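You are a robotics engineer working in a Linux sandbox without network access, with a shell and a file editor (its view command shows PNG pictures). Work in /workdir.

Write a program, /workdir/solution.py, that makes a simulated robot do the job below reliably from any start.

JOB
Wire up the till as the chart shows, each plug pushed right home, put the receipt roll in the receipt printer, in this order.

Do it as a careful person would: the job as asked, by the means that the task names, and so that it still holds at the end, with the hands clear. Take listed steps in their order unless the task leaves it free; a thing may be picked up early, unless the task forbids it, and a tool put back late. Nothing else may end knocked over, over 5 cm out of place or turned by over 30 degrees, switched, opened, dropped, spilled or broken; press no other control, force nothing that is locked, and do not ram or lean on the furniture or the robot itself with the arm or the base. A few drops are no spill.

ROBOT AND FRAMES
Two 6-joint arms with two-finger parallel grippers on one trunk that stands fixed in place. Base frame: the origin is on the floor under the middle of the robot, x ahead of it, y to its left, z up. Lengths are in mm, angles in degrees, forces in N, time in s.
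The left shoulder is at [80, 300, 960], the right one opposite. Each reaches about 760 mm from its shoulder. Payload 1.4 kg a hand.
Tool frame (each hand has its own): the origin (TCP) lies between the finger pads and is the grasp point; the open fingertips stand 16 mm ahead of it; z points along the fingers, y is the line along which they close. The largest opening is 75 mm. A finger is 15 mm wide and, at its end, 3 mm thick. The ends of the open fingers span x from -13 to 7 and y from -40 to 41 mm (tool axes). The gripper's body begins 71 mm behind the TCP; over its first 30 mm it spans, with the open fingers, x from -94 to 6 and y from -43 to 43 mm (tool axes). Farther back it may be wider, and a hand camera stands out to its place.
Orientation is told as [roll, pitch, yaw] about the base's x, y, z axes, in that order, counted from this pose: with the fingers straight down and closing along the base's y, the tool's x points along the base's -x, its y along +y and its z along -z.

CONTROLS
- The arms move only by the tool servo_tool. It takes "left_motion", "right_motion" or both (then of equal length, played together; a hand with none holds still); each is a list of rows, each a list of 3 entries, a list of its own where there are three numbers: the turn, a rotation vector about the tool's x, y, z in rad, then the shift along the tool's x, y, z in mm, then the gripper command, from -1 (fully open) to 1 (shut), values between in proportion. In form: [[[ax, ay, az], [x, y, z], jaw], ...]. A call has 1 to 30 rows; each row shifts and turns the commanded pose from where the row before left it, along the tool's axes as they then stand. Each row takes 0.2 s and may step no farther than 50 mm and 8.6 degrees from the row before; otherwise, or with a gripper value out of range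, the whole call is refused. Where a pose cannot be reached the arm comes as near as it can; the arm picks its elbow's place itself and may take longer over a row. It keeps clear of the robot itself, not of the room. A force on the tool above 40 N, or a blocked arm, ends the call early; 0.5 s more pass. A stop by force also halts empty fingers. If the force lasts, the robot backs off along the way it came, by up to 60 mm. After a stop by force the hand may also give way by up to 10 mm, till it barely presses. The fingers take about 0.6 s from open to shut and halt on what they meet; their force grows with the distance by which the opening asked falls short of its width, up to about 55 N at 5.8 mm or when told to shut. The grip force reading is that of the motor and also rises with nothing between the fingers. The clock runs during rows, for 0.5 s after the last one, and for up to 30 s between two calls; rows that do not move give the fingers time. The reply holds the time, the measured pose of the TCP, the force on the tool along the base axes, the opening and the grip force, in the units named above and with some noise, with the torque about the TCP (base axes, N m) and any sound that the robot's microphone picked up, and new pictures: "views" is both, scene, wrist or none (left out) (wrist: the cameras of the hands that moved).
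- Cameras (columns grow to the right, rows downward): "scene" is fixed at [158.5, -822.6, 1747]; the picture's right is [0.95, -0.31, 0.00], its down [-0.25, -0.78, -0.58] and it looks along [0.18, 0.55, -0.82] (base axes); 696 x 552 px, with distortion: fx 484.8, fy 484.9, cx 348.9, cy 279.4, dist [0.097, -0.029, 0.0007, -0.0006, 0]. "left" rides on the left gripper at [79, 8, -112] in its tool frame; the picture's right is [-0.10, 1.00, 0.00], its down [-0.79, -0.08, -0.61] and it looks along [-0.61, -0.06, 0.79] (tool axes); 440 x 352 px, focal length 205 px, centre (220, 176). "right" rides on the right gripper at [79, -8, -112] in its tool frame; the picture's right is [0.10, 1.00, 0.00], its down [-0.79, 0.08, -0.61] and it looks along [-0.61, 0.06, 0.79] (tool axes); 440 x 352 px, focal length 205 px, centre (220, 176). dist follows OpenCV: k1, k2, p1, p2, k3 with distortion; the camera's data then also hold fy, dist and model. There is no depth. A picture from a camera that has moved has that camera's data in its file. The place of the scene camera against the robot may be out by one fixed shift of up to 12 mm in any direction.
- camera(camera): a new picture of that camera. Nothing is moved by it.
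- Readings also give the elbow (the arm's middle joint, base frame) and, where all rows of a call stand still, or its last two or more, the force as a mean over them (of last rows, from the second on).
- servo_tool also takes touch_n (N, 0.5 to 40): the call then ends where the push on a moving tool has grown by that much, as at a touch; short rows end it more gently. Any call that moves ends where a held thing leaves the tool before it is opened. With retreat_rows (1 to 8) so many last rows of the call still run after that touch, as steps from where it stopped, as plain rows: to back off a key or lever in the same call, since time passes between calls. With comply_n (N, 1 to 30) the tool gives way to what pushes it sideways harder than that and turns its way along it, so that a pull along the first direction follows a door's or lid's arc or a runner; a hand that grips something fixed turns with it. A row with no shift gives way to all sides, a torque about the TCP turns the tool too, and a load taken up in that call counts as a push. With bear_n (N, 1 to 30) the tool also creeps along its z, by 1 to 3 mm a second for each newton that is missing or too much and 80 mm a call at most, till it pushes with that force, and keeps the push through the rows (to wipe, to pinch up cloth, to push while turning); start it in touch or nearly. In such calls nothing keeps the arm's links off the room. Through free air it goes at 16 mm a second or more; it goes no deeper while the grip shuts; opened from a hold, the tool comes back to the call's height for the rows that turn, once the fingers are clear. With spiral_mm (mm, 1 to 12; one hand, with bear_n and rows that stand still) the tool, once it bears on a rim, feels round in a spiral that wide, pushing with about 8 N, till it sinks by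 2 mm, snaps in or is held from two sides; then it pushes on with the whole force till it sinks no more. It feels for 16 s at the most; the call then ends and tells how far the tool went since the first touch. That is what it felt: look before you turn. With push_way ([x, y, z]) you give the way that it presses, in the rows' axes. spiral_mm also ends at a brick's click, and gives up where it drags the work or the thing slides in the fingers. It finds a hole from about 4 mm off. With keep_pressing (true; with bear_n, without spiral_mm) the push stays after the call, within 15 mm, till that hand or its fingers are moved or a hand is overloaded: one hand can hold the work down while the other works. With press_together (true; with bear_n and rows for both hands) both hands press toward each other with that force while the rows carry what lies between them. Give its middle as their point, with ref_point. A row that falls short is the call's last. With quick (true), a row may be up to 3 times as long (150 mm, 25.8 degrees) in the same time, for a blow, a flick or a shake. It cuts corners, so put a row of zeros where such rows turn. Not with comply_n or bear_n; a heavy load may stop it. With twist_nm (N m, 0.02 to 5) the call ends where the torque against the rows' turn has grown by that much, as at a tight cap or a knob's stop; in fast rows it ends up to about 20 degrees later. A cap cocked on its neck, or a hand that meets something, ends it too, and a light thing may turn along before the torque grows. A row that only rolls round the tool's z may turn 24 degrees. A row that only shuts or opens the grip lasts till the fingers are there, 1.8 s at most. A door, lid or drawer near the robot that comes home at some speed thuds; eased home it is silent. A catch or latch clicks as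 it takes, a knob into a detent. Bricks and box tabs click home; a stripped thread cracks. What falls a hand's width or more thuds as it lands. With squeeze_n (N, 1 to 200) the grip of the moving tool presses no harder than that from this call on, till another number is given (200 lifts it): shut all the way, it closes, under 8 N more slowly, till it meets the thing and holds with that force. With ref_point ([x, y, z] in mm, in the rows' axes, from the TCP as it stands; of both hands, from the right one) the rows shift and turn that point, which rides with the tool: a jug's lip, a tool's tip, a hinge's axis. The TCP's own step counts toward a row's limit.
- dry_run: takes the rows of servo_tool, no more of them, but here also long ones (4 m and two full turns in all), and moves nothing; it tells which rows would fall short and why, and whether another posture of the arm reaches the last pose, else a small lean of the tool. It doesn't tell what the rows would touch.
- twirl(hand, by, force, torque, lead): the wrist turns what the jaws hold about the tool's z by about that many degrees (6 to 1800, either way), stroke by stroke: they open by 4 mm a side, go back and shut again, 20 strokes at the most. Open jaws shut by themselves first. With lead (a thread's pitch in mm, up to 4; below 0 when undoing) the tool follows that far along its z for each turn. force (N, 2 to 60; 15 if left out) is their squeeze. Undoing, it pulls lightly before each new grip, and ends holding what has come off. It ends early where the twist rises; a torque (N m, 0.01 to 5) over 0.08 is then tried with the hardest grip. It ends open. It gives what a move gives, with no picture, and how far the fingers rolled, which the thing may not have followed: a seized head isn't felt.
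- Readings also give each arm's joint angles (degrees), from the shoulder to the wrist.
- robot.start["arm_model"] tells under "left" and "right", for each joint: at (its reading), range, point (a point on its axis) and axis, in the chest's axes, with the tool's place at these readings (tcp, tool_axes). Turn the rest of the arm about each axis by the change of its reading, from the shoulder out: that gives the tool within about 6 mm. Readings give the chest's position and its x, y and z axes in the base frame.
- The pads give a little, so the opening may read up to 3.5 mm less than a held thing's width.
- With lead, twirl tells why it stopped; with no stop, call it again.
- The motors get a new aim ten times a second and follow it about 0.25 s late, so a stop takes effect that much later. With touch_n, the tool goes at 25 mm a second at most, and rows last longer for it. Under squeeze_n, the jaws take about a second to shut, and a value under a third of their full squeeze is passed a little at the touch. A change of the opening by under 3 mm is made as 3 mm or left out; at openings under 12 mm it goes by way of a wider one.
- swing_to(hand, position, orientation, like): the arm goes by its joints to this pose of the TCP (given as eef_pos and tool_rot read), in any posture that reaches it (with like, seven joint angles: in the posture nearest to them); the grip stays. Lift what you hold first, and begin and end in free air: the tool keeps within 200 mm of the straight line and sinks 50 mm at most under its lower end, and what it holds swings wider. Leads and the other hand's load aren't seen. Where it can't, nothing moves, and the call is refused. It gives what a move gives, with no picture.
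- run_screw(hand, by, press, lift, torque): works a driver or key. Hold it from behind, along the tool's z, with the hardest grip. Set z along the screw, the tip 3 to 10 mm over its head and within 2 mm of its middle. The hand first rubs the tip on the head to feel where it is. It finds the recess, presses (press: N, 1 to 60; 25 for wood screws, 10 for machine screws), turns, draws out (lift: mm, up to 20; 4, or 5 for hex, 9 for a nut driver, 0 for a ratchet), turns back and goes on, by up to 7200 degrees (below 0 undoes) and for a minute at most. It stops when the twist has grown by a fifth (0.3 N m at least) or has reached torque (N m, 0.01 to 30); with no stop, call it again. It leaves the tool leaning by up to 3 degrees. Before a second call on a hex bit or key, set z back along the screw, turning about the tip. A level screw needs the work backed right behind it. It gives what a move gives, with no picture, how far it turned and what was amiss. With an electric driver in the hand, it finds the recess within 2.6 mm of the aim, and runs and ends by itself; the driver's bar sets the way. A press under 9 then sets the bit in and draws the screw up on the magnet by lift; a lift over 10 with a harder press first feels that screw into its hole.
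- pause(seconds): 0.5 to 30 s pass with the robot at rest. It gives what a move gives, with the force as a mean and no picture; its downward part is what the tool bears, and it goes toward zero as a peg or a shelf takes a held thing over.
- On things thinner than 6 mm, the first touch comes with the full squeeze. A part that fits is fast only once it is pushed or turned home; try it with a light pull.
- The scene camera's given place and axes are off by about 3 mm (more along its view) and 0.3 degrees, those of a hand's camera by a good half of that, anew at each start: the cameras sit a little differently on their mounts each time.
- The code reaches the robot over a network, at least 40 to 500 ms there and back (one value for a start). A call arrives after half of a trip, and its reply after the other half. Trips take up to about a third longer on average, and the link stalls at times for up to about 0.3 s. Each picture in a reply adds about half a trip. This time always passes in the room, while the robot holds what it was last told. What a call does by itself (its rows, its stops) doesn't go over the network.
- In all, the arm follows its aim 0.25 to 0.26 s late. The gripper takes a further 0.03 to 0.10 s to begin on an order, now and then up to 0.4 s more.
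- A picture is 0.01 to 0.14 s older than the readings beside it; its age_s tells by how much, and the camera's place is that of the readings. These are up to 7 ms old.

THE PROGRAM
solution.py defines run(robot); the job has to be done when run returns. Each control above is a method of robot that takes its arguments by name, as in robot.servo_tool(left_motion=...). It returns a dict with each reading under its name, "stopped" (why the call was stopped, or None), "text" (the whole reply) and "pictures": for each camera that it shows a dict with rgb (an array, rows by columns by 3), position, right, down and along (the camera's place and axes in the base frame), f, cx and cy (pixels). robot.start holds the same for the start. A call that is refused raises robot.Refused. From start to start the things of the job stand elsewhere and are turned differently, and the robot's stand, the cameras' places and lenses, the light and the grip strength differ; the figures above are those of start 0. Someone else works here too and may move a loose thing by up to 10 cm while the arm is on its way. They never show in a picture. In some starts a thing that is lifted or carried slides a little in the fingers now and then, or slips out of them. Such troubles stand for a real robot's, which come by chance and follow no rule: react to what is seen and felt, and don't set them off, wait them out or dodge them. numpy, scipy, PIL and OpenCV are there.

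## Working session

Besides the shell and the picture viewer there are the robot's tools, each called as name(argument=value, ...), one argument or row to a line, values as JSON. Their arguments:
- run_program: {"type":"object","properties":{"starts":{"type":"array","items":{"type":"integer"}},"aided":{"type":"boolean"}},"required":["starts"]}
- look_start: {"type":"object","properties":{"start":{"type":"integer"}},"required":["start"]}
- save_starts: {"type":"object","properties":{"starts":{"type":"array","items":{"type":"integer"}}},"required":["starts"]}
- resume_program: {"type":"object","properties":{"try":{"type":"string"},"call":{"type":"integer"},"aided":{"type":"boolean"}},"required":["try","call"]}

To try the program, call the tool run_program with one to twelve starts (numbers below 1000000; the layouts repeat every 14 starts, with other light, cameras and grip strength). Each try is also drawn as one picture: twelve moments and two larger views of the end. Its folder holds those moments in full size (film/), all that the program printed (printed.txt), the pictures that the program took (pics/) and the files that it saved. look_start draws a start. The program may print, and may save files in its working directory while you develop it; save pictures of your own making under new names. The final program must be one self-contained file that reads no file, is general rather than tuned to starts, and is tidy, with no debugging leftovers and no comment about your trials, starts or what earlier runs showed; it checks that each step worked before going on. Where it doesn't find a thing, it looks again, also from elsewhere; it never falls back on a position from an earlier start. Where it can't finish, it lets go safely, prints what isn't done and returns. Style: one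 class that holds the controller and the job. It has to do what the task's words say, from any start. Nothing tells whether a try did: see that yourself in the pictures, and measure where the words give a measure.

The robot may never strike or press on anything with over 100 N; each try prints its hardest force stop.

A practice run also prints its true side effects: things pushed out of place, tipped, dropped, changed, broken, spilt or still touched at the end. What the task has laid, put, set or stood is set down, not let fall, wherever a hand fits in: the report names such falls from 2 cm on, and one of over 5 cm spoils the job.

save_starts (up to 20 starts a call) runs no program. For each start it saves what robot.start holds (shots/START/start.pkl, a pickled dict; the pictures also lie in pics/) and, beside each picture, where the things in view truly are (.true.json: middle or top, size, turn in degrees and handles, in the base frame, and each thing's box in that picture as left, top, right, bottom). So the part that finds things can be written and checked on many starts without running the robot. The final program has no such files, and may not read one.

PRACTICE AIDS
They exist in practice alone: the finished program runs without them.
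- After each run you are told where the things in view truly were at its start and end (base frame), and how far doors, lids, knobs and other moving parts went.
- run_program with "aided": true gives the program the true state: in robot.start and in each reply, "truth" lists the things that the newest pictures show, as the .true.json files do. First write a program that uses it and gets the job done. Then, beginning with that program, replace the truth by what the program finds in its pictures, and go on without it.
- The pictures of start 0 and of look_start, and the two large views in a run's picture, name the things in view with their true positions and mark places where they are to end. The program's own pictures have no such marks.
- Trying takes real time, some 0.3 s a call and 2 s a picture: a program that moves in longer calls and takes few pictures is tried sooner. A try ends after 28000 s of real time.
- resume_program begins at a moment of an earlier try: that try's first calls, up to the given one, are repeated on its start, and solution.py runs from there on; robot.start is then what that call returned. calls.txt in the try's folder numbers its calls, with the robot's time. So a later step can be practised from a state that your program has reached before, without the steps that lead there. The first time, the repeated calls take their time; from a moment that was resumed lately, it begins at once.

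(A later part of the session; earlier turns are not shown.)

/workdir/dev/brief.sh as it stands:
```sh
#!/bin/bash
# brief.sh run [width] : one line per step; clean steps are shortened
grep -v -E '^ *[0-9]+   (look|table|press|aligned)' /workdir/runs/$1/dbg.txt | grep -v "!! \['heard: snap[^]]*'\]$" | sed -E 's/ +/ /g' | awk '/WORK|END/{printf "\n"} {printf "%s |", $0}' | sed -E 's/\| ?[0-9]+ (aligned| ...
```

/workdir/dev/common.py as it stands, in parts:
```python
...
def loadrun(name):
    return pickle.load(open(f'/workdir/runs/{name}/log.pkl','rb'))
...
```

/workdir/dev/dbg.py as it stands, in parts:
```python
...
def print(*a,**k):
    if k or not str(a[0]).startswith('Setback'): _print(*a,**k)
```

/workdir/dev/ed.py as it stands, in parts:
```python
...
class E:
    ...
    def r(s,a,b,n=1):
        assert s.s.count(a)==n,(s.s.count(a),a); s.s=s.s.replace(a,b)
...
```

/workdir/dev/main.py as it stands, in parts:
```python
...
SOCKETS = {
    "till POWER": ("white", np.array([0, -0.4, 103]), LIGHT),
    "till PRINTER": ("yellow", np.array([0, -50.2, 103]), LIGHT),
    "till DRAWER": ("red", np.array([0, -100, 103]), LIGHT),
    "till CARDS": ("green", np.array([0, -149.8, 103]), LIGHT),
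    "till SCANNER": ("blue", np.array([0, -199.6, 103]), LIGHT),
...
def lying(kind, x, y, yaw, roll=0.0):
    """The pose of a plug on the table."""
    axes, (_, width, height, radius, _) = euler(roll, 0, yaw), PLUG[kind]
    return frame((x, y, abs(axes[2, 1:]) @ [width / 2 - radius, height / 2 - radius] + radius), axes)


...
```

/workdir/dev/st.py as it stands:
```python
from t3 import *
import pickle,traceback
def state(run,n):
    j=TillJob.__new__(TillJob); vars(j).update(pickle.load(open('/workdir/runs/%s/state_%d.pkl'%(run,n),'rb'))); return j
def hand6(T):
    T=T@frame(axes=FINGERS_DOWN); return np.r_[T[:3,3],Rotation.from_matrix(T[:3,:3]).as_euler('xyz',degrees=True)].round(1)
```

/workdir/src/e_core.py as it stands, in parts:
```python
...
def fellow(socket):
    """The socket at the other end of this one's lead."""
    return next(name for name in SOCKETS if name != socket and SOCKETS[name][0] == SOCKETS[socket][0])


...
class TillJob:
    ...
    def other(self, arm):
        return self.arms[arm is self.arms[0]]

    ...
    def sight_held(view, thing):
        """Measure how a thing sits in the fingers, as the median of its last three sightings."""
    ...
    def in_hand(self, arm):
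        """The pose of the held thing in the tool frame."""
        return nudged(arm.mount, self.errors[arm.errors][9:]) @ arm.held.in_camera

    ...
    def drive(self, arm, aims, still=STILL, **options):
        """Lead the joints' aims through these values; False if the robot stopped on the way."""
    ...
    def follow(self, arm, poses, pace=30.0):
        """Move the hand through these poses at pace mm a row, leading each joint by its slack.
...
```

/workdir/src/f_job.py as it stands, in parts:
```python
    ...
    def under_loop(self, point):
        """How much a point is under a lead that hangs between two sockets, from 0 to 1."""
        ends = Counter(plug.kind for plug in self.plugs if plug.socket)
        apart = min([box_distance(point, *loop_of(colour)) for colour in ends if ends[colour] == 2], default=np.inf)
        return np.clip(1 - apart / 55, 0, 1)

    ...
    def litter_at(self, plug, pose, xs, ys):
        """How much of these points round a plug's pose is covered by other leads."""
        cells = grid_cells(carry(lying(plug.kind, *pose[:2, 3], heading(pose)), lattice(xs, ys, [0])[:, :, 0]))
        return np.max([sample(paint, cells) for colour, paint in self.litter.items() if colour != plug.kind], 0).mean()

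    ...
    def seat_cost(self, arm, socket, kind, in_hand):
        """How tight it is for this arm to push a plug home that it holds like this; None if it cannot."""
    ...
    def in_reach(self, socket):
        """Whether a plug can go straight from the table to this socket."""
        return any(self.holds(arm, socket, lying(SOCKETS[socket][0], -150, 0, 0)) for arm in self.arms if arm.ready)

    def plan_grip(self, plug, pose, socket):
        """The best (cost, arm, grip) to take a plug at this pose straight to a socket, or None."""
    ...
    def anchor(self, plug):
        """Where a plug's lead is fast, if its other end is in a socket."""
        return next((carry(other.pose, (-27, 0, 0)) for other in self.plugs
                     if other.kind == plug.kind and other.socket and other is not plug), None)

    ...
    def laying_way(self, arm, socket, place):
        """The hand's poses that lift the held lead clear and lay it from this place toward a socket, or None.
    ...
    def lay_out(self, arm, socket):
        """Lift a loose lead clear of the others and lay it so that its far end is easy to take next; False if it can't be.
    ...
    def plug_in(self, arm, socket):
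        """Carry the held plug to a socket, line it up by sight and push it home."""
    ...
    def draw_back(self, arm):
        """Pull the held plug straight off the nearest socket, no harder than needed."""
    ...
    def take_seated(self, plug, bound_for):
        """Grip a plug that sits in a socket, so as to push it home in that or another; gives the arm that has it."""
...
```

run_program(
  starts=[9,23,37],
  aided=true,
)

```text
start 9: the program ran to its end; ended at 609 s after 183 calls; force stops 0; side effects: none; picture: runs/028_start9/film.png
truly, at the start (base frame, mm): white lead middle [303.0, 418.0, 744.0]; white plug middle [393.0, 269.0, 746.0], turned -146.0 degrees; white plug middle [222.0, 572.0, 746.0], turned 30.0 degrees; yellow lead middle [284.0, 453.0, 743.0]; yellow plug middle [433.0, 362.0, 747.0], turned -122.0 degrees; yellow plug middle [136.0, 546.0, 747.0], turned 55.0 degrees; red lead middle [571.0, 170.0, 743.0]; red plug middle [447.0, 295.0, 747.0], turned 45.0 degrees; red plug middle [694.0, 46.0, 747.0], turned -135.0 degrees; green lead middle [472.0, 138.0, 743.0]; green plug middle [339.0, 250.0, 745.0], turned 50.0 degrees; green plug middle [605.0, 27.0, 745.0], turned -130.0 degrees; blue lead middle [573.0, 72.0, 743.0]; blue plug middle [471.0, 214.0, 745.0], turned 34.0 degrees; blue plug middle [664.0, -74.0, 745.0], turned -146.0 degrees; receipt roll middle [159.0, 619.0, 769.0], turned 45.0 degrees
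truly, at the end (base frame, mm): white lead middle [303.0, 418.0, 744.0]; white plug middle [393.0, 269.0, 746.0], turned -146.0 degrees; white plug middle [222.0, 572.0, 746.0], turned 30.0 degrees; yellow lead middle [284.0, 453.0, 743.0]; yellow plug middle [433.0, 362.0, 747.0], turned -122.0 degrees; yellow plug middle [136.0, 546.0, 747.0], turned 55.0 degrees; red lead middle [571.0, 170.0, 743.0]; red plug middle [447.0, 295.0, 747.0], turned 45.0 degrees; red plug middle [694.0, 46.0, 747.0], turned -135.0 degrees; green lead middle [469.0, 135.0, 743.0]; green plug middle [339.0, 250.0, 745.0], turned 50.0 degrees; green plug middle [588.0, 11.0, 745.0], turned -138.0 degrees; blue lead middle [524.0, 62.0, 752.0]; blue plug middle [620.0, 98.0, 748.0], turned 57.0 degrees; blue plug middle [618.0, 36.0, 748.0], turned 109.0 degrees; receipt roll middle [159.0, 619.0, 769.0], turned 45.0 degrees

start 23: the program ran to its end; ended at 427 s after 136 calls; force stops 0; side effects: none; picture: runs/028_start23/film.png
truly, at the start (base frame, mm): white lead middle [303.0, 418.0, 744.0]; white plug middle [393.0, 269.0, 746.0], turned -146.0 degrees; white plug middle [222.0, 572.0, 746.0], turned 30.0 degrees; yellow lead middle [284.0, 453.0, 743.0]; yellow plug middle [433.0, 362.0, 747.0], turned -122.0 degrees; yellow plug middle [136.0, 546.0, 747.0], turned 55.0 degrees; red lead middle [571.0, 170.0, 743.0]; red plug middle [447.0, 295.0, 747.0], turned 45.0 degrees; red plug middle [694.0, 46.0, 747.0], turned -135.0 degrees; green lead middle [472.0, 138.0, 743.0]; green plug middle [339.0, 250.0, 745.0], turned 50.0 degrees; green plug middle [605.0, 27.0, 745.0], turned -130.0 degrees; blue lead middle [573.0, 72.0, 743.0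]; blue plug middle [471.0, 214.0, 745.0], turned 34.0 degrees; blue plug middle [664.0, -74.0, 745.0], turned -146.0 degrees; receipt roll middle [159.0, 619.0, 769.0], turned 45.0 degrees
truly, at the end (base frame, mm): white lead middle [303.0, 418.0, 744.0]; white plug middle [393.0, 269.0, 746.0], turned -146.0 degrees; white plug middle [222.0, 572.0, 746.0], turned 30.0 degrees; yellow lead middle [284.0, 453.0, 743.0]; yellow plug middle [433.0, 362.0, 747.0], turned -122.0 degrees; yellow plug middle [136.0, 546.0, 747.0], turned 55.0 degrees; red lead middle [571.0, 170.0, 743.0]; red plug middle [447.0, 295.0, 747.0], turned 45.0 degrees; red plug middle [694.0, 46.0, 747.0], turned -135.0 degrees; green lead middle [470.0, 138.0, 743.0]; green plug middle [339.0, 250.0, 745.0], turned 50.0 degrees; green plug middle [588.0, 16.0, 745.0], turned -142.0 degrees; blue lead middle [588.0, 177.0, 813.0]; blue plug middle [702.0, 116.0, 780.0], turned -45.0 degrees; blue plug middle [550.0, 268.0, 843.0], turned 135.0 degrees; receipt roll middle [159.0, 619.0, 769.0], turned 45.0 degrees

start 37: the program ran to its end; ended at 474 s after 148 calls; force stops 1, the hardest at 40 N; side effects: none; picture: runs/028_start37/film.png
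truly, at the start (base frame, mm): white lead middle [303.0, 418.0, 744.0]; white plug middle [393.0, 269.0, 746.0], turned -146.0 degrees; yellow lead middle [284.0, 453.0, 743.0]; yellow plug middle [433.0, 362.0, 747.0], turned -122.0 degrees; yellow plug middle [136.0, 546.0, 747.0], turned 55.0 degrees; red lead middle [571.0, 170.0, 743.0]; red plug middle [447.0, 295.0, 747.0], turned 45.0 degrees; red plug middle [694.0, 46.0, 747.0], turned -135.0 degrees; green lead middle [472.0, 138.0, 743.0]; green plug middle [339.0, 250.0, 745.0], turned 50.0 degrees; green plug middle [605.0, 27.0, 745.0], turned -130.0 degrees; blue lead middle [573.0, 72.0, 743.0]; blue plug middle [471.0, 214.0, 745.0], turned 34.0 degrees; blue plug middle [664.0, -74.0, 745.0], turned -146.0 degrees; receipt roll middle [159.0, 619.0, 769.0], turned 45.0 degrees
truly, at the end (base frame, mm): white lead middle [303.0, 418.0, 744.0]; white plug middle [393.0, 269.0, 746.0], turned -146.0 degrees; white plug middle [222.0, 572.0, 746.0], turned 30.0 degrees; yellow lead middle [284.0, 453.0, 743.0]; yellow plug middle [433.0, 362.0, 747.0], turned -122.0 degrees; yellow plug middle [136.0, 546.0, 747.0], turned 55.0 degrees; red lead middle [571.0, 170.0, 743.0]; red plug middle [447.0, 295.0, 747.0], turned 45.0 degrees; red plug middle [694.0, 46.0, 747.0], turned -135.0 degrees; green lead middle [471.0, 139.0, 743.0]; green plug middle [339.0, 250.0, 745.0], turned 50.0 degrees; green plug middle [590.0, 17.0, 745.0], turned -142.0 degrees; blue lead middle [586.0, 178.0, 813.0]; blue plug middle [701.0, 116.0, 780.0], turned -49.0 degrees; blue plug middle [550.0, 268.0, 843.0], turned 135.0 degrees; receipt roll middle [159.0, 619.0, 769.0], turned 45.0 degrees
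```

```bash
cd /workdir && for s in 9 23 37; do echo "== $s"; dev/brief.sh 028_start$s 330 | head -20; done
```

```text
== 9
 20 SHIFT (-135 -180 6/48) 0 |
 20 scanner : l blue (-110 -180 6/78) (t20 l0 k180 r22 s0 u0) w16.1 35 SHIFT (-132 -174 6/35) 0 |
 35 scanner : l blue (-132 -174 6/65) (t20 l0 k180 r22 s0 u0) w16.1 44 SB there is no place for 50 SHIFT (-132 -174 6/36) 0 |
 50 scanner : l blue (-132 -174 6/66) (t20 l0 k180 r22 s0 u0) w16.1 59 SB there is no place for 65 SHIFT (-110 -143 6/37) 0 |
 65 scanner : l blue (-135 -173 6/67) (t0 l10 k180 r22 s0 u0) w16.3 |
 81 scanner : l blue (-106 -138 6/48) (t43 l0 k-12 r12 s-3 u0) w15.8 90 LAY (-110 -414 6/-75) [396, 0, -40, -50] HOME |
 110 scanner : l blue (-16 -200 103/0) (t48.5 l-30 k0 r22 s-7 u0) w18.7 123 !! ['heard: pop'] 137 !! ['stopped in row 9 (left hand): the arm was blocked; the commanded pose is now the measured one'] 138 !! ['stopped in row 8 (left hand): the arm was blocked; the commanded pose is now the measured one'] 139 !! ['stopped in row 8 
 183 END 609.10 real 427 cpu 138 {'scanner': 5, 'SCANNER': 5} |

== 23
 20 SHIFT (-135 -180 6/49) 0 |
 20 scanner : l blue (-110 -180 6/79) (t20 l0 k180 r22 s0 u0) w15.8 36 SHIFT (-108 -147 6/26) 0 |
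 36 scanner : l blue (-133 -177 6/56) (t0 l0 k180 r22 s0 u0) w16.0 |
 52 scanner : l blue (-107 -144 6/39) (t43 l0 k-12 r22 s-3 u0) w15.8 61 LAY (-110 -414 6/-75) [396, 0, -40, -50] HOME |
 81 scanner : l blue (-16 -200 103/0) (t48.5 l-30 k0 r22 s-3 u0) w18.7 94 !! ['heard: pop'] HOME |
 112 SCANNER : l blue (-119 -423 6/-41) (t43 l0 k0 r22 s-7 u0) w15.8 HOME |
 136 END 426.30 real 290 cpu 67 {'SCANNER': 1} |

== 37
 20 SHIFT (-135 -180 6/49) 0 |
 20 scanner : l blue (-110 -180 6/79) (t20 l0 k180 r22 s0 u0) 22 SB lies tipped 22 SHIFT (-136 -183 6/49) 0 |
 22 scanner : l blue (-111 -183 7/79)P-10 (t20 l0 k180 r22 s0 u0) w15.9 37 SHIFT (-110 -148 6/34) 0 |
 37 scanner : l blue (-135 -178 6/64) (t0 l0 k180 r22 s0 u0) w15.9 |
 55 scanner : l blue (-111 -146 6/43) (t43 l0 k-12 r22 s-3 u0) w15.9 63 LAY (-110 -414 6/-75) [396, 0, -40, -50] HOME |
 82 scanner : l blue (-16 -200 103/0) (t48.5 l-30 k0 r22 s-3 u0) 92 SB the fingers missed |
 92 scanner : l blue (-16 -200 103/0) (t48.5 l-30 k0 r22 s-7 u0) w18.9 106 !! ['heard: pop'] 117 !! ['stopped in row 1 (left hand): the force on the tool passed its limit at 40 N (the readings are from after the stop); the commanded pose is now the measured one'] HOME |
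 122 SCANNER : l blue (-121 -428 5/-52) (t43 l0 k0 r22 s-7 u0) w15.9 HOME |
 148 END 473.40 real 327 cpu 85 {'scanner': 2, 'SCANNER': 1} |
```

```bash
cd /workdir && awk '$1>=110 && $1<=183' runs/028_start9/dbg.txt | sed -E 's/the commanded pose is now the measured one//; s/ +/ /g' | cut -c1-170 | head -70; echo; awk '$1>=90 && $1<=112' runs/028_start23/dbg.txt | sed -E 's/ +/ /g' | cut -c1-170 | head -30
```

```text
 110 look l marks 8 [-35.9 -197.4 164.6 0.5 -42.7 -0.7] corr [1.4 1.7 -2.2]
 110 out till SCANNER -0.30 1.00
 110 HOME till SCANNER
 110 WORK scanner : l blue (-16 -200 103 / 0) (t48.5 l-30 k0 r22 s-7 u0)
 112 look l marks 8 [-67.1 -202.1 175.1 -40.2 -40.4 29.1] corr [1.8 3.0 -3.6]
 116 look l marks 7 [-26.2 -198.2 132.7 -41.5 -40.3 29.0] corr [-2.1 -1.6 2.3]
 120 picked w 18.70 prior [10.9 -0.0 -7.5 30.2 1.4 0.0]
 121 press -2 [8.1 -2.9 2.0]
 122 press -5 [7.3 -3.2 2.0]
 123 !! ['heard: pop']
 123 press -9 [-16.8 -0.0 -13.0]
 125 look l marks 2 [-77.8 -412.2 50.5 -40.9 -40.4 28.9] corr [-0.1 1.1 -0.9] held 0.50 [10.8 0.4 -8.7 30.2 -2.1 -2.1]
 128 look l marks 2 [-45.8 -410.2 47.4 -39.0 -36.9 28.1] corr [-1.6 -1.1 0.1] held 0.57 [10.8 0.6 -8.7 30.2 -2.9 -2.6]
 130 look l marks 1 [-37.2 -410.5 49.5 -38.3 -35.8 27.6] corr [0.3 0.4 -0.4] held 0.55 [10.8 0.5 -8.8 30.3 -3.7 -3.1]
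 132 aligned [4.0 1.0 1.5]
 133 press 8 [4.9 0.5 1.6]
 134 press 15 [6.4 0.5 1.6]
 135 press 21 [7.5 -0.0 1.6]
 136 press 25 [8.4 0.1 1.1]
 137 !! ['stopped in row 9 (left hand): the arm was blocked; ']
 137 press 28 [9.2 0.6 2.1]
 138 !! ['stopped in row 8 (left hand): the arm was blocked; ']
 138 press 29 [10.2 1.6 3.5]
 139 !! ['stopped in row 8 (left hand): the arm was blocked; ']
 139 press 30 [11.5 2.3 3.1]
 140 !! ['stopped in row 9 (left hand): the arm was blocked; ']
 140 press 31 [10.1 1.2 2.8]
 140 MISSED scanner
 141 press -2 [6.7 -0.9 3.4]
 142 press -5 [4.2 -2.0 3.1]
 143 press -9 [1.8 -3.5 3.0]
 144 press -14 [-12.6 7.1 -11.6]
 147 look l marks 2 [-68.4 -404.3 39.5 -39.3 -41.0 29.1] corr [0.3 1.6 -2.8] held 0.55 [10.8 0.7 -8.7 30.3 -3.7 -3.1]
 150 look l marks 1 [-40.0 -409.8 54.1 -38.3 -35.2 28.1] corr [0.0 -0.6 0.9] held 0.47 [10.8 0.6 -8.9 30.3 -4.6 -3.7]
 153 look l marks 1 [-36.9 -410.6 51.6 -37.2 -34.2 27.2] corr [-0.1 -0.5 0.5] held 0.71 [11.0 0.6 -8.9 30.3 -4.6 -3.7]
 158 aligned [4.9 -0.1 2.2]
 159 press 8 [5.7 0.3 2.2]
 160 press 15 [6.3 0.7 2.1]
 161 press 21 [6.9 0.3 2.1]
 162 press 25 [7.7 -0.3 2.0]
 163 !! ['stopped in row 9 (left hand): the arm was blocked; ']
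 163 press 28 [10.7 0.8 2.6]
 164 !! ['stopped in row 8 (left hand): the arm was blocked; ']
 164 press 29 [12.0 1.8 4.3]
 164 MISSED scanner
 165 press -2 [7.1 -1.0 3.8]
 166 press -5 [4.6 -2.7 3.5]
 167 press -9 [1.6 -3.6 3.2]
 168 press -14 [-17.4 6.9 -13.0]
 169 SETBACK scanner : a blue plug did not go into the scanner socket [18.7, 3.4]
 175 look l marks 3 [-166.4 -254.7 167.5 0.5 -40.0 -69.0] corr [-0.7 1.2 -1.6]
 175 table r(-69 -464 5 / -87)1.0 b(-131 -418 6 / -44)R851.0 b(-84 -374 7 / -57)R841.0 g(-171 -412 5 / -92)1.0 y(-31 -48 6 / -74)0.9? g(-178 -62 5 / 95)0.9? w(-125 -87 6 
 175 SHIFT None None
 175 SHIFT None None
 175 SETBACK scanner : no blue plug is within reach [3.6, 3.4]
 177 look l marks 6 [-106.2 -150.7 171.2 0.0 -0.6 20.4] corr [0.1 0.2 -0.2]
 177 table r(-69 -109 7 / 89)1.0 g(-178 -62 5 / 95)1.0 b(-86 -371 8 / -57)R891.0 w(-125 -85 7 / -100)1.0 w(-31 251 5 / 77)0.9 y(-32 -47 6 / -74)0.9 r(-69 -464 5 / -87)0.9
 177 SHIFT None None
 177 SETBACK till SCANNER : no blue plug is within reach [3.6, 3.4]
 179 look l marks 6 [-105.6 -153.4 169.9 -0.5 -0.6 20.7] corr [0.7 1.2 0.1]
 179 table r(-69 -110 7 / 89)1.0 g(-178 -62 5 / 95)1.0 b(-86 -371 8 / -56)R-901.0 w(-125 -86 7 / -100)0.9 y(-33 -48 7 / -77)0.9 w(-31 251 4 / 76)0.9 r(-69 -464 5 / -87)0.
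 179 SHIFT None None
 179 SETBACK till SCANNER : no blue plug is within reach [3.6, 3.4]
 181 look l marks 6 [-106.0 -153.1 169.8 -0.4 -0.5 20.6] corr [0.2 0.4 -0.1]
 181 table r(-69 -109 7 / 89)1.0 g(-178 -62 5 / 95)1.0 b(-86 -372 8 / -56)R901.0 w(-31 251 5 / 75)1.0 w(-126 -86 7 / -100)1.0 y(-32 -47 6 / -74)0.9 r(-69 -464 5 / -87)0.7
 181 SHIFT None None
 181 SETBACK till SCANNER : no blue plug is within reach [3.6, 3.4]
 183 look l marks 6 [-106.3 -152.8 168.9 -0.4 -0.5 20.6] corr [0.1 0.2 -0.1]
 183 table r(-69 -109 7 / 89)1.0 g(-178 -62 5 / 95)1.0 b(-86 -371 8 / -57)R901.0 y(-32 -47 6 / -74)1.0 w(-31 250 5 / 75)1.0 w(-127 -94 6 / -102)0.7 r(-69 -464 5 / -87)0.7
 183 SHIFT None None

 90 picked w 18.70 prior [6.2 0.0 -7.4 30.2 1.3 -0.0]
 91 press -2 [7.8 -2.5 2.0]
 92 press -5 [6.8 -3.0 2.4]
 93 press -9 [3.7 -3.0 2.2]
 94 !! ['heard: pop']
 94 press -14 [-23.3 2.8 -16.6]
 96 look l marks 1 [-73.2 -408.9 46.1 -40.2 -40.0 28.7] corr [0.9 1.6 -1.3] held 0.57 [6.2 0.2 -7.3 30.2 0.5 -0.5]
 99 look l marks 2 [-41.1 -411.1 47.5 -40.9 -39.2 29.2] corr [-1.4 -0.8 0.4] held 0.56 [6.3 0.2 -7.4 30.2 0.4 -0.5]
 102 look l marks 2 [-34.2 -412.0 48.2 -40.8 -39.1 29.1] corr [-0.4 -0.1 0.0] held 0.56 [6.2 0.2 -7.4 30.2 0.3 -0.6]
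 104 aligned [3.7 1.9 0.8]
 105 press 8 [4.6 1.0 0.8]
 106 press 15 [6.4 1.0 1.0]
 107 !! ['heard: snap']
 107 press 21 [11.6 0.7 1.1]
 110 look l marks 2 [-36.6 -399.0 80.6 -38.0 -39.6 27.7] corr [1.8 1.8 -3.6]
 110 out scanner -0.69 0.78
 110 HOME scanner
 112 look l marks 1 [-168.4 -256.2 162.7 -0.0 -40.0 -69.3] corr [0.3 0.6 -0.5]
 112 table b(-119 -423 6 / -41)1.0 y(-32 -48 6 / -74)0.9? r(-69 -109 7 / 90)0.9? g(-178 -62 7 / 95)0.9? g(-169 -410 6 / -98)0.8 w(-125 -86 6 / -100)0.8? r(-72 -459 7 / -9
 112 WORK till SCANNER : l blue (-119 -423 6 / -41) (t43 l0 k0 r22 s-7 u0)
```

```bash
cd /workdir/dev && cat > ori.py <<'EOF'
from st import *
import sys
run=sys.argv[1]; lo,hi=int(sys.argv[2]),int(sys.argv[3])
for e in loadrun(run):
    if e[0]=='view' and lo<=e[1]['n']<=hi and e[1]['held']:
        d=e[1]; P=d['pose']@d['held'][1]; print(d['n'],P[:3,3].round(1),Rotation.from_matrix(P[:3,:3]).as_euler('xyz',degrees=True).round(1),d['joints'].round())
EOF
python ori.py 028_start9 120 160; python ori.py 028_start23 90 110; python ori.py 028_start37 100 120; cat held.py | head -20; cd ..; python dev/held.py 028_start9:125,130,153 028_start23:96,102 028_start37:113
```

```text
125 [ -66.8 -416.1   43. ] [ 0.3 -4.1 -0.5] [ 27.  59.  74.  -3. 126.  69.]
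128 [ -35.4 -414.    39.1] [-0.  -1.2 -0. ] [ 23.  61.  69.   1. 121.  69.]
130 [ -26.9 -414.4   40.9] [-0.1 -0.9 -0.2] [ 22.  62.  66.   3. 119.  69.]
147 [ -57.3 -407.6   31.8] [ 1.7 -5.9  0.6] [ 26.  60.  74.  -2. 127.  69.]
150 [ -29.8 -413.6   45.4] [-0.4 -1.5  0.2] [ 22.  61.  67.   4. 119.  70.]
153 [ -26.7 -414.4   42.5] [ 0.  -0.2 -0.1] [ 22.  62.  64.   7. 118.  70.]
96 [ -66.9 -412.3   39.7] [ 0.6 -0.5 -0.1] [ 27.  59.  75.  -3. 126.  69.]
99 [ -34.8 -414.6   41.1] [-0.3 -0.1 -0.1] [ 23.  61.  70.  -3. 123.  67.]
102 [ -27.9 -415.6   41.8] [-0.2 -0.1 -0.1] [ 23.  62.  69.  -2. 122.  66.]
108 [ -64.8 -413.3   42.6] [ 0.6  2.4 -0.2] [ 26.  60.  69.   6. 121.  72.]
110 [ -34.9 -412.6   38. ] [ 0.3 -1.1  0.1] [ 23.  62.  67.   2. 121.  69.]
112 [ -27.8 -413.7   41. ] [0.2 0.7 0.2] [ 22.  63.  65.   4. 120.  69.]
"held.py run:n,n ... : crops round the held plug with the fitted (magenta) and prior (cyan) outlines"
import sys; sys.path.insert(0,'/workdir/dev')
from main import *
from common import loadrun,grid
ims=[]
for a in sys.argv[1:]:
    run,ns=a.split(':'); L={k['n']:(k,r) for nm,k,r in loadrun(run) if nm=='view'}
    for n in map(int,ns.split(',')):
        n=min(m for m in L if m>=n); k,r=L[n]; v=make_view(r['pictures'][k['arm']]); v.pose=np.eye(4); kind,fit,prior=k['held']
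        c=project(v,fit[:3,3]).astype(int); Z=5; R=36
        im=cv2.resize(np.clip(v.image[c[1]-R:c[1]+R,c[0]-R:c[0]+R]*1.3,0,255).astype(np.uint8),None,fx=Z,fy=Z,interpolation=cv2.INTER_CUBIC)
        for pose,col in((prior,(0,255,255)),(fit,(255,0,255))):
            p,o,rad=outline_of(v,pose,kind); P=carry(pose,p); px=project(v,P)+o*(rad*v.focal[0]/P[:,2])[:,None]
            for q in (px-c+R+.5)*Z: cv2.circle(im,tuple(q.astype(int)),1,col,-1)
        cv2.putText(im,'%s %d'%(run[-3:],n),(3,15),0,.5,(255,255,0)); ims.append(im)
cv2.imwrite('pics/show.png',grid(ims,4)[...,::-1])Traceback (most recent call last):
  File "/workdir/dev/held.py", line 9, in <module>
    n=min(m for m in L if m>=n); k,r=L[n]; v=make_view(r['pictures'][k['arm']]); v.pose=np.eye(4); kind,fit,prior=k['held']
                                                                                                   ^^^^^^^^^^^^^^
TypeError: cannot unpack non-iterable NoneType object
```

View /workdir/pics/show.png

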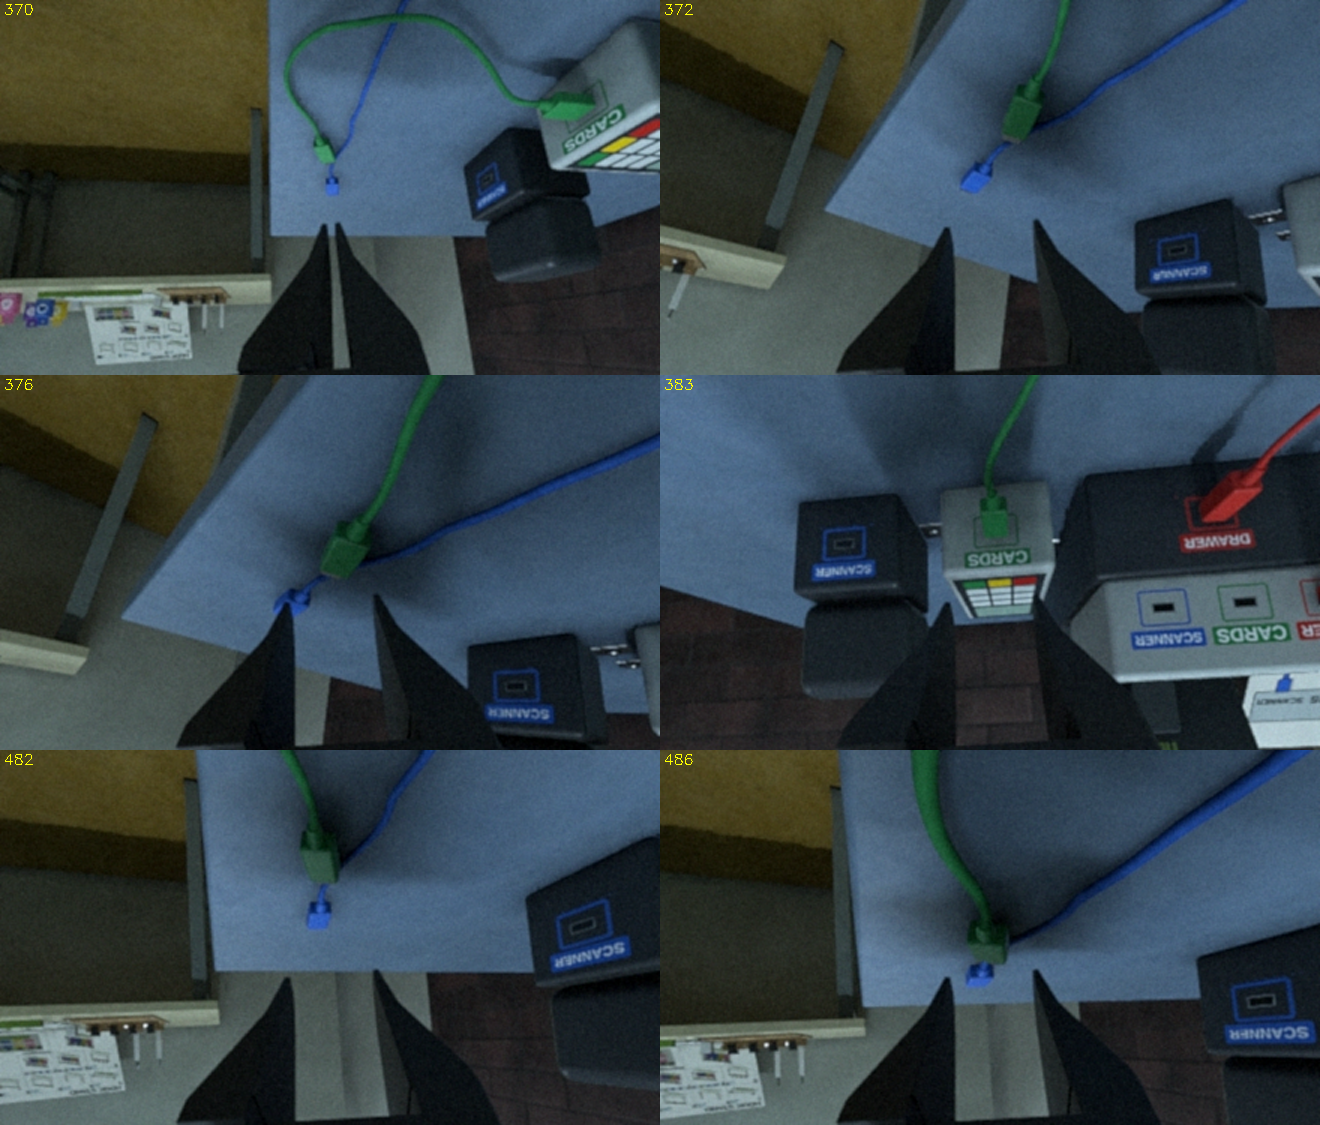

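```bash
cd /workdir && python dev/held.py 028_start9:125,130,147,153 028_start23:96,102 028_start37:108,112
```

```text
(no output)
```

View /workdir/pics/show.png

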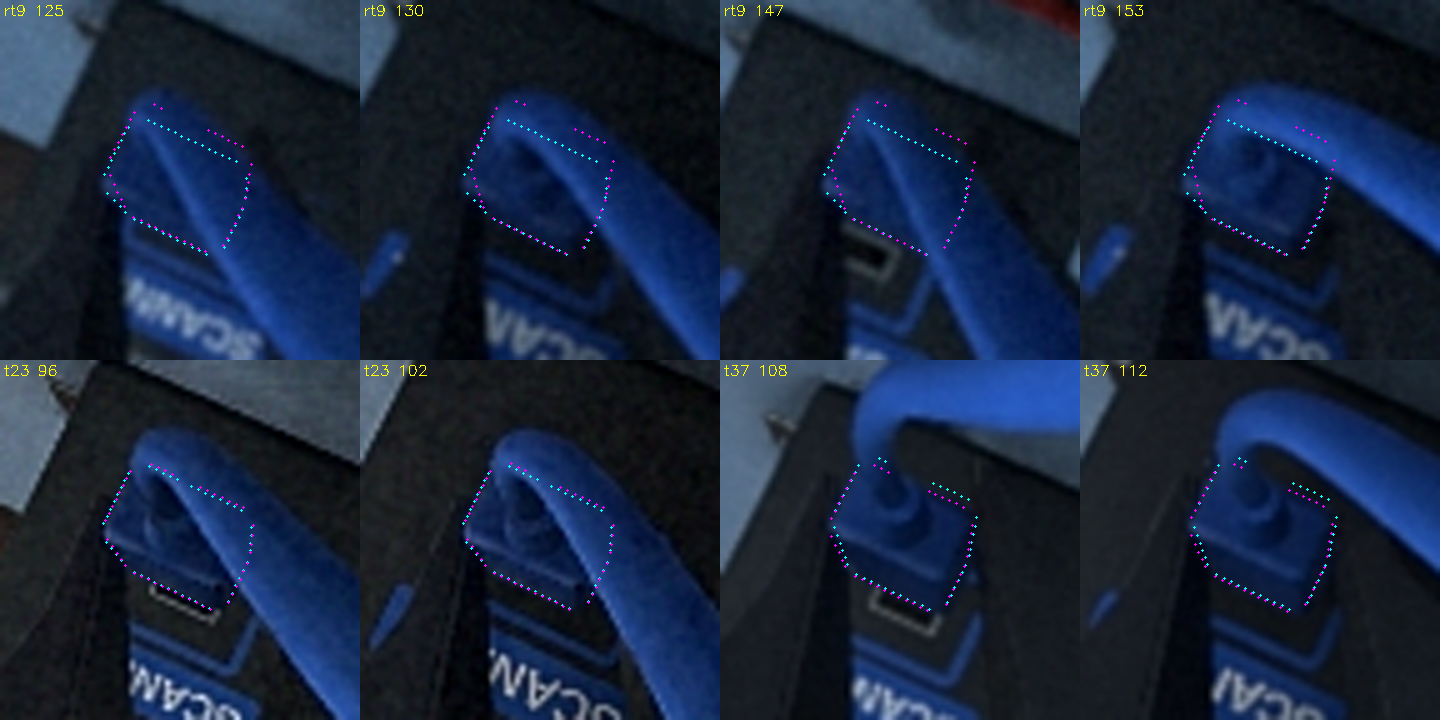

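```bash
cd /workdir && cat src/d_plugs.py
```

```text
# ---------------------------------------------------------------- plugs and the roll in pictures

# How each paint differs from the table in log(red / green) and log(blue / green).
HUE = {"white": (0.145, -0.16), "yellow": (0.43, -2.0), "red": (1.7, -0.22),
       "green": (-0.95, -0.95), "blue": (-0.55, 0.55)}
# Weights of red, green and blue that make a plug stand out from the table, the fingers and the devices.
TINT = {"yellow": (0.3, 0.7, -1), "red": (1, -0.9, -0.1), "green": (-0.6, 1, -0.5), "blue": (-1, -0.6, 1)}
TINT_AT_SOCKETS = {**TINT, "blue": (-1, 0, 1)}  # blind to the edges between light and dark devices
TABLE_GRID = lattice(np.r_[-270:70:1.5], np.r_[-700:500:1.5], [7])[:, :, 0]

# A thing's pose, the share of its outline that the picture bears out, and the pose's covariance.
Fit = namedtuple("Fit", "pose share covariance")


def parts_of(kind):
    """The corners of a thing's body and, for a plug, those of its nose."""
    if kind == "roll":
        return [shape_of(kind)[0]]
    length, width, height, _, nose = PLUG[kind]
    corners = lattice(*[[-0.5, 0.5]] * 3).reshape(-1, 3)
    return [corners * [length, width, height], corners * [nose, *HOLE[kind]] + [(length + nose) / 2, 0, 0]]


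def grid_cells(points):
    """The points as pixels of a map over TABLE_GRID."""
    return (points[..., 1::-1] - TABLE_GRID[0, 0, 1::-1]) / 1.5


def in_sight(view, points):
    shown = (sample(view.free, project(view, points)) > 0.99) & (carry(inverse(view.pose), points)[..., 2] > 60)
    boxes = [(np.subtract(low, 3), np.add(high, 3)) for low, high, _ in DEVICES.values()]
    shown[shown] = ~hidden(points[shown], view.pose[:3, 3], boxes)
    return shown


def hues(view):
    log = np.log(blurred(view.image, 0.7) + 4)
    return log[..., ::2] - log[..., 1:2]


def table_hue(view):
    """The table's hue in this view, or None if it shows too little of it from above."""
    points = TABLE_GRID[40:160:5, 70:-40:5]
    way = view.pose[:3, 3] - points
    seen = sample(hues(view), project(view, points))[in_sight(view, points) & (way[..., 2] > np.hypot(*way.T[:2]).T)]
    return np.median(seen, 0) if len(seen) > 500 else None


def paint_in(view, colour):
    """How much each pixel looks like this paint, from 0 to 1."""
    hue, way = hues(view) - view.table, np.array(HUE[colour])
    if colour == "white":
        level = cv2.medianBlur(view.image[..., 0].astype(np.uint8), 101) + 4.0
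        paint = (np.clip(2.2 - 12 * np.linalg.norm(hue - way, axis=2), 0, 1)
                 * np.clip(3 * blurred(view.image[..., 0], 0.7) / level - 2.6, 0, 1))
    else:
        along, across = hue @ way / (way @ way), hue @ [way[1], -way[0]] / (way @ way)
        paint = np.clip(4 * along - 1, 0, 1) * np.clip(4 - 7 * abs(across) / np.maximum(along, 0.1), 0, 1)
    return (paint * view.free).astype(np.float32)


def plug_blobs(paint, colour):
    """Rough poses of the plugs in a map of one paint over TABLE_GRID."""
    _, width, height, _, _ = PLUG[colour]
    thick = blurred(paint, 2.7)
    peaks = (thick == cv2.dilate(thick, np.ones((15, 15)))) & (thick > 0.55)
    parts = [(lattice(np.r_[-12:13:4], [-4, 0, 4], [0]), 1.0), (lattice([-19, -22, -25], [0], [0]), 0.4),
             (lattice(np.r_[-24:25:8], [-width / 2 - 7, width / 2 + 7], [0]), -1.0),
             (lattice([-23, 23], [-6, 6], [0]), -0.4), (lattice([23, 29, 33], [0], [0]), -0.3)]
    points = np.vstack([part.reshape(-1, 3) for part, _ in parts])
    weights = np.concatenate([np.full(part[..., 0].size, weight / part[..., 0].size) for part, weight in parts])
    yaws = np.r_[0:360:10]
    turned = np.array([points @ euler(yaw=yaw).T for yaw in yaws])
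    found = []
    for peak in TABLE_GRID[peaks][np.argsort(-thick[peaks])[:10]]:
        centres = (peak + lattice(np.r_[-8:9:2], np.r_[-8:9:2], [0])).reshape(-1, 3)
        cells = grid_cells(centres[:, None, None] + turned).reshape(-1, len(points), 2)
        scores = (sample(paint, cells) @ weights).reshape(len(centres), -1)
        i, j = np.unravel_index(scores.argmax(), scores.shape)
        if scores[i, j] > 0.6 and all(np.linalg.norm(centres[i] - pose[:3, 3]) > 12 for pose in found):
            found.append(frame((*centres[i, :2], height / 2), euler(yaw=yaws[j])))
    return found


def shape_of(thing):
    """The corners of a plug's or the roll's core, the radius that rounds them, and the balls of a plug's sleeve."""
    if thing == "roll":
        rim = np.array([euler(pitch=angle)[0] * (ROLL_RADIUS - 0.5) for angle in range(0, 360, 15)])
        return np.vstack([rim + [0, side * (ROLL_WIDTH / 2 - 0.5), 0] for side in (1, -1)]), 0.5, np.zeros((0, 4))
    length, width, height, radius, _ = PLUG[thing]
    corners = lattice(*[[-1, 1]] * 3).reshape(-1, 3) * (np.array([length, width, height]) / 2 - radius)
    return corners, radius, np.linspace((-length / 2, 0, 0, 4), (-length / 2 - SLEEVE, 0, 0, 3), 9)


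def outline_of(view, pose, thing):
    """Points of a thing's core, the picture's directions from them to its outline, and how far out that lies."""
    corners, radius, sleeve = shape_of(thing)
    pixels = project(view, carry(pose, corners)).astype(np.float32)
    hull = cv2.convexHull(pixels, returnPoints=False).ravel()
    scale = view.focal[0] / max(carry(inverse(view.pose), pose[:3, 3])[2], 30)
    balls, outline = project(view, carry(pose, sleeve[:, :3])), []

    def square_to(way):
        return np.array([way[1], -way[0]]) / max(np.linalg.norm(way), 1e-6)

    for a, b in zip(hull, np.roll(hull, -1)):
        out = square_to(pixels[b] - pixels[a])
        out *= np.sign(out @ (pixels[a] - pixels.mean(0)))
        count = int(np.linalg.norm(pixels[b] - pixels[a]) / 1.5)
        for share in (np.arange(count) + 0.5) / max(count, 1):
            edge = pixels[a] + share * (pixels[b] - pixels[a]) + out * radius * scale
            if (np.linalg.norm(edge - balls, axis=1) > sleeve[:, 3] * scale + 1.5).all():
                outline.append([*(corners[a] + share * (corners[b] - corners[a])), *out, radius])
    for (*point, girth), pixel in zip(sleeve[1:-1], balls[1:-1]):
        for out in np.outer((1, -1), square_to(balls[-1] - balls[0])):
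            if cv2.pointPolygonTest(pixels[hull], tuple(pixel + out * girth * scale), True) < -2 - radius * scale:
                outline.append([*point, *out, girth])
    points, outs, radii = np.split(np.reshape(outline, (-1, 6)), [3, 5], axis=1)
    return points, outs, radii[:, 0]


def signal_of(view, thing, tints):
    """A grey picture in which this thing is bright, and what lies around it is near or under zero."""
    if thing == "roll":
        palest = view.image.min(2)
        return blurred(palest - 0.7 * np.median(palest[:GRIPPER_ROW]), 0.8)
    red, blue = np.exp(view.table)
    return blurred(view.image @ tints.get(thing, (0.3, 0.7, -(0.3 * red + 0.7) / blue)), 0.6)


def fit_outline(view, guess, thing, covariance, reaches, tints=TINT):
    """Lay a thing's outline on the picture, from a guess with this covariance in the thing's own axes."""
    signal = signal_of(view, thing, tints)
    step, trust = np.zeros(6), np.linalg.inv(covariance)

    def posed(change):
        return guess @ nudged(np.eye(4), change)

    def outline(change):
        placed = carry(posed(change), points)
        depth = np.maximum(carry(inverse(view.pose), placed)[:, 2], 30)
        return project(view, placed) + outs * (radii * view.focal[0] / depth)[:, None]

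    for reach in reaches:
        points, outs, radii = outline_of(view, posed(step), thing)
        if len(points) < 12:
            return Fit(guess, 0.0, covariance)
        lines = outline(step)[:, None] + np.arange(-reach - 2.5, reach + 2.51, 0.5)[:, None] * outs[:, None]
        profile, each = sample(signal, lines), np.arange(len(points))
        fall = profile[:, 2:-6] - profile[:, 6:-2]
        edginess = fall * np.clip(1 - np.maximum(profile[:, 8:], 0) / np.maximum(profile[:, :-8], 1), 0, 1)
        at = edginess[:, 1:-1].argmax(1) + 1
        for _ in range(2):
            at = np.clip(at + np.argmax([fall[each, at + k] for k in (-1, 0, 1)], 0) - 1, 1, fall.shape[1] - 2)
        a, b, c = (fall[each, at + k] for k in (-1, 0, 1))
        exact = np.clip(0.5 * (a - c) / np.minimum(a - 2 * b + c, -1e-6), -1, 1)
        edges = lines[each, at + 4] + outs * 0.5 * exact[:, None]
        found = ((sample(view.free, lines).min(1) > 0.5)
                 & (edginess[each, at] > max(3, 0.25 * np.percentile(edginess.max(1), 70))))
        for _ in range(4):
            miss = ((edges - outline(step)) * outs).sum(1)
            slope = np.transpose([((edges - outline(step + e / 100)) * outs).sum(1) - miss for e in np.eye(6)]) * 100
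            weighted = slope.T * found / (1 + (miss / (0.3 * reach)) ** 2) / 0.8 ** 2
            covariance = np.linalg.inv(weighted @ slope + trust)
            step = step - covariance @ (weighted @ miss + trust @ step)
    return Fit(posed(step), np.mean(found & (abs(miss) < 0.67 * reaches[-1])), covariance)


def best_fit(fits):
    return max(fits, key=lambda fit: fit.share)


def fit_lying(view, guess, colour, turns, shifts=((0, 0),), flat_within=22):
    """Fit a plug that lies on the table near a guess, starting from these further rolls and these shifts of it.

    Its lead may hold it tipped or with its tail up; if it is nearly level, it is taken to lie flat."""
    fits = []
    for turning, shift in product(turns, shifts):
        start = lying(colour, *guess[:2, 3] + euler(yaw=heading(guess))[:2, :2] @ shift, heading(guess), roll_of(guess) + turning)
        if not is_loose(guess):
            start[2, 3] = guess[2, 3]
        level = np.kron(np.eye(2), euler(roll_of(guess) + turning))
        fit = fit_outline(view, start, colour, level.T @ spread(5, 5, 2.5, 12, 6, 8) @ level, (7, 4, 2.5, 1.5))
        fits.append((fit.share - 0.13 * bool(turning), fit))
    pose, share, covariance = max(fits, key=lambda item: item[0])[1]
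    roll, pitch, yaw = Rotation.from_matrix(pose[:3, :3]).as_euler("xyz", degrees=True)
    symmetry = 90 if PLUG[colour][1] == PLUG[colour][2] else 180
    roll = (roll + symmetry / 2) % symmetry - symmetry / 2
    return Fit(frame(pose[:3, 3], euler(roll * (abs(roll) > flat_within), pitch * (abs(pitch) > 5), yaw)), share, covariance)


def spot_roll(view):
    """The fit of the roll on the table or on its cradle, or None."""
    points = TABLE_GRID[::2, ::2] + [0, 0, 20]
    paint = blurred(sample(paint_in(view, "white"), project(view, points)) * in_sight(view, points), 4)
    if paint.max() < 0.6:
        return None
    place = points.reshape(-1, 3)[paint.argmax()]
    fit = best_fit(fit_outline(view, frame(place, euler(yaw=yaw)), "roll", spread(12, 12, 2.5, 0.5, 0.5, 15), (12, 7, 4, 2.5))
                   for yaw in range(-90, 90, 30))
    return fit if fit.share > 0.45 else None


def read_table(view, covered):
    """What a view shows of the table, leaving out the bodies whose corners are given.

    Gives where it is in sight, the map of each paint, and the plugs as (colour, fit)."""
    mask = np.ones_like(view.free)
    for corners in covered:
        if carry(inverse(view.pose), corners)[:, 2].min() > 30:
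            cover(mask, project(view, corners), 4)
    pixels = project(view, TABLE_GRID)
    shown = in_sight(view, TABLE_GRID) & (sample(mask, pixels) > 0.99)
    on_table = shown & (TABLE_GRID[..., 0] > TABLE_FRONT + 6)
    paints = {colour: sample(paint_in(view, colour), pixels) * on_table for colour in PAINT}
    coloured = np.max([paints[colour] for colour in TINT], 0)
    paints["white"] *= cv2.dilate(coloured, np.ones((3, 3))) < 0.3  # the blurred rim of a colour can look white
    plugs = [(colour, fit_lying(view, guess, colour, (0, 90))) for colour in PAINT for guess in plug_blobs(paints[colour], colour)]
    return shown, paints, [(colour, fit) for colour, fit in plugs if fit.share > 0.5]
```

```bash
cd /workdir && python - <<'EOF'
import sys; sys.path.insert(0,'/workdir/dev')
from ed import E
with E('src/e_core.py') as e:
    e.r("""        if arm.held:
            self.sight_held(view, arm.held)""","""        if arm.held and not arm.held.known:
            self.sight_held(view, arm.held)""")
with E('src/f_job.py') as e:
    e.r("""        arm.held, thing.in_camera, thing.width, thing.sightings, thing.cant = thing, thing.gripped, arm.width, [], 0
""","""        arm.held, thing.in_camera, thing.width = thing, thing.gripped, arm.width
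        thing.sightings, thing.known, thing.cant = [], False, 0
""")
    e.d("lay_out",'''    def lay_out(self, arm, socket):
        """Lift a loose lead clear of the others and lay it so that its far end is easy to take next.

        The best side for that is the right, where no leads hang yet. Gives the socket for the held end:
        this one, unless the far end is much better off with the lead the other way round."""
        plug, rated = arm.held, []
        far = SimpleNamespace(kind=plug.kind, socket=None, share=0.5, fresh=False)
        self.plugs = [other for other in self.plugs if other.kind != plug.kind or other is plug]
        firsts = [socket] + [fellow(socket)] * (self.seat_cost(arm, fellow(socket), plug.kind, self.in_hand(arm)) is not None)
        for first, side, x, slack in product(firsts, (1, -1), (-135, -150, -110, -166), (0, 50, 100)):
            place = lying(plug.kind, x, SOCKETS[first][1][1] + side * (325 + 0.55 * x - slack), side * 75)
            cost = (abs(x + 135) / 8 + slack / 4 + 150 * self.litter_at(far, place, np.r_[-40:41:8], np.r_[-24:25:4])
                    + 60 * self.under_loop(place[:3, 3]) + 60 * (side > 0) + 35 * (first != socket))
            rated.append((cost, first, place))
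        for _, first, far.pose in sorted(rated, key=lambda item: item[0]):
            second = fellow(first) if self.in_reach(fellow(first)) else first
            way = self.plan_grip(far, far.pose, second) and self.laying_way(arm, first, far.pose)
            if way:
                self.plugs.append(far)
                arm.parked = False
                self.follow(arm, way[:3], 25)
                self.drive(arm, [], still=12)  # the lead stops swinging
                self.follow(arm, way[3:], 18)
                return first
        return socket
''')
    e.r("""            if self.anchor(plug) is None and not self.lay_out(arm, socket):
                if self.seat_cost(arm, fellow(socket), plug.kind, self.in_hand(arm)) is not None and self.lay_out(arm, fellow(socket)):
                    socket = fellow(socket)
            self.plug_in(arm, socket)
""","""            self.plug_in(arm, self.lay_out(arm, socket) if self.anchor(plug) is None else socket)
""")
    e.r("""        self.lay_out(arm, socket)
        self.plug_in(arm, socket)
""","""        self.plug_in(arm, self.lay_out(arm, socket))
""")
    e.r("""        arm = self.take_seated(plug, socket)
        self.draw_back(arm)
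        self.plug_in(arm, socket)

    # ---""","""        arm = self.take_seated(plug, socket)
        plug.known = True  # the socket has placed it in the fingers more exactly than a picture would
        self.draw_back(arm)
        try:
            self.plug_in(arm, socket)
        except Setback:
            self.plug_in(arm, fellow(socket))
            raise

    # ---""")
    e.r("""                binds += 1
            self.draw_back(arm)
""","""                binds += 1
            plug.known = False
            self.draw_back(arm)
""")
EOF
cat dev/ed.py; ./build.sh none.py; cd dev;  (time OMP_NUM_THREADS=1 python fake.py 9) 2>&1 | tail -16 | cut -c1-250
```

```text
"tiny editing helpers"
import re
class E:
    def __init__(s,p): s.p='/workdir/'+p; s.s=open(s.p).read()
    def __enter__(s): return s
    def __exit__(s,t,*a):
        if t is None: open(s.p,'w').write(s.s)
    def r(s,a,b,n=1):
        assert s.s.count(a)==n,(s.s.count(a),a); s.s=s.s.replace(a,b)
    def d(s,name,text):
        "replace a def (with its decorators) by text"
        m=re.search(r'^( *)(@staticmethod\n *)?def %s\('%name,s.s,re.M); assert m,name
        ind=len(m[1]); body=s.s.index('\n',m.end())
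        e=re.compile(r'\n\n+(?= {0,%d}[^ \n])|\n*\Z'%ind).search(s.s,body)
        s.s=s.s[:m.start()]+text.strip('\n')+s.s[e.start():] if text else s.s[:m.start()]+s.s[e.end():]
receipt printer 1 l(t20 s-13 ) [z421 y-0] >-135,-121
till PRINTER 2 l |
power supply 5 l(t14 r12 s-13 ) [z421 y-0] >-135,-16
till POWER 6 l(k-12 ) |
cash drawer 10 l(t48.5 k12 s-10 ) [z421 y-50] >-135,-361
till DRAWER 11 l |
card reader 28 l [z421 y-50] >-135,-401 l NOLAY
till CARDS 28
scanner 149 l(t0 k180 s0 ) SHIFT l(t35 s-7 ) [z396 y-50] >-150,-392 l(t48.5 l-30 ) >-150,-392
till SCANNER 150 l(k12 ) |
9 150

real	2m30.382s
user	2m29.603s
sys	0m0.084s
```

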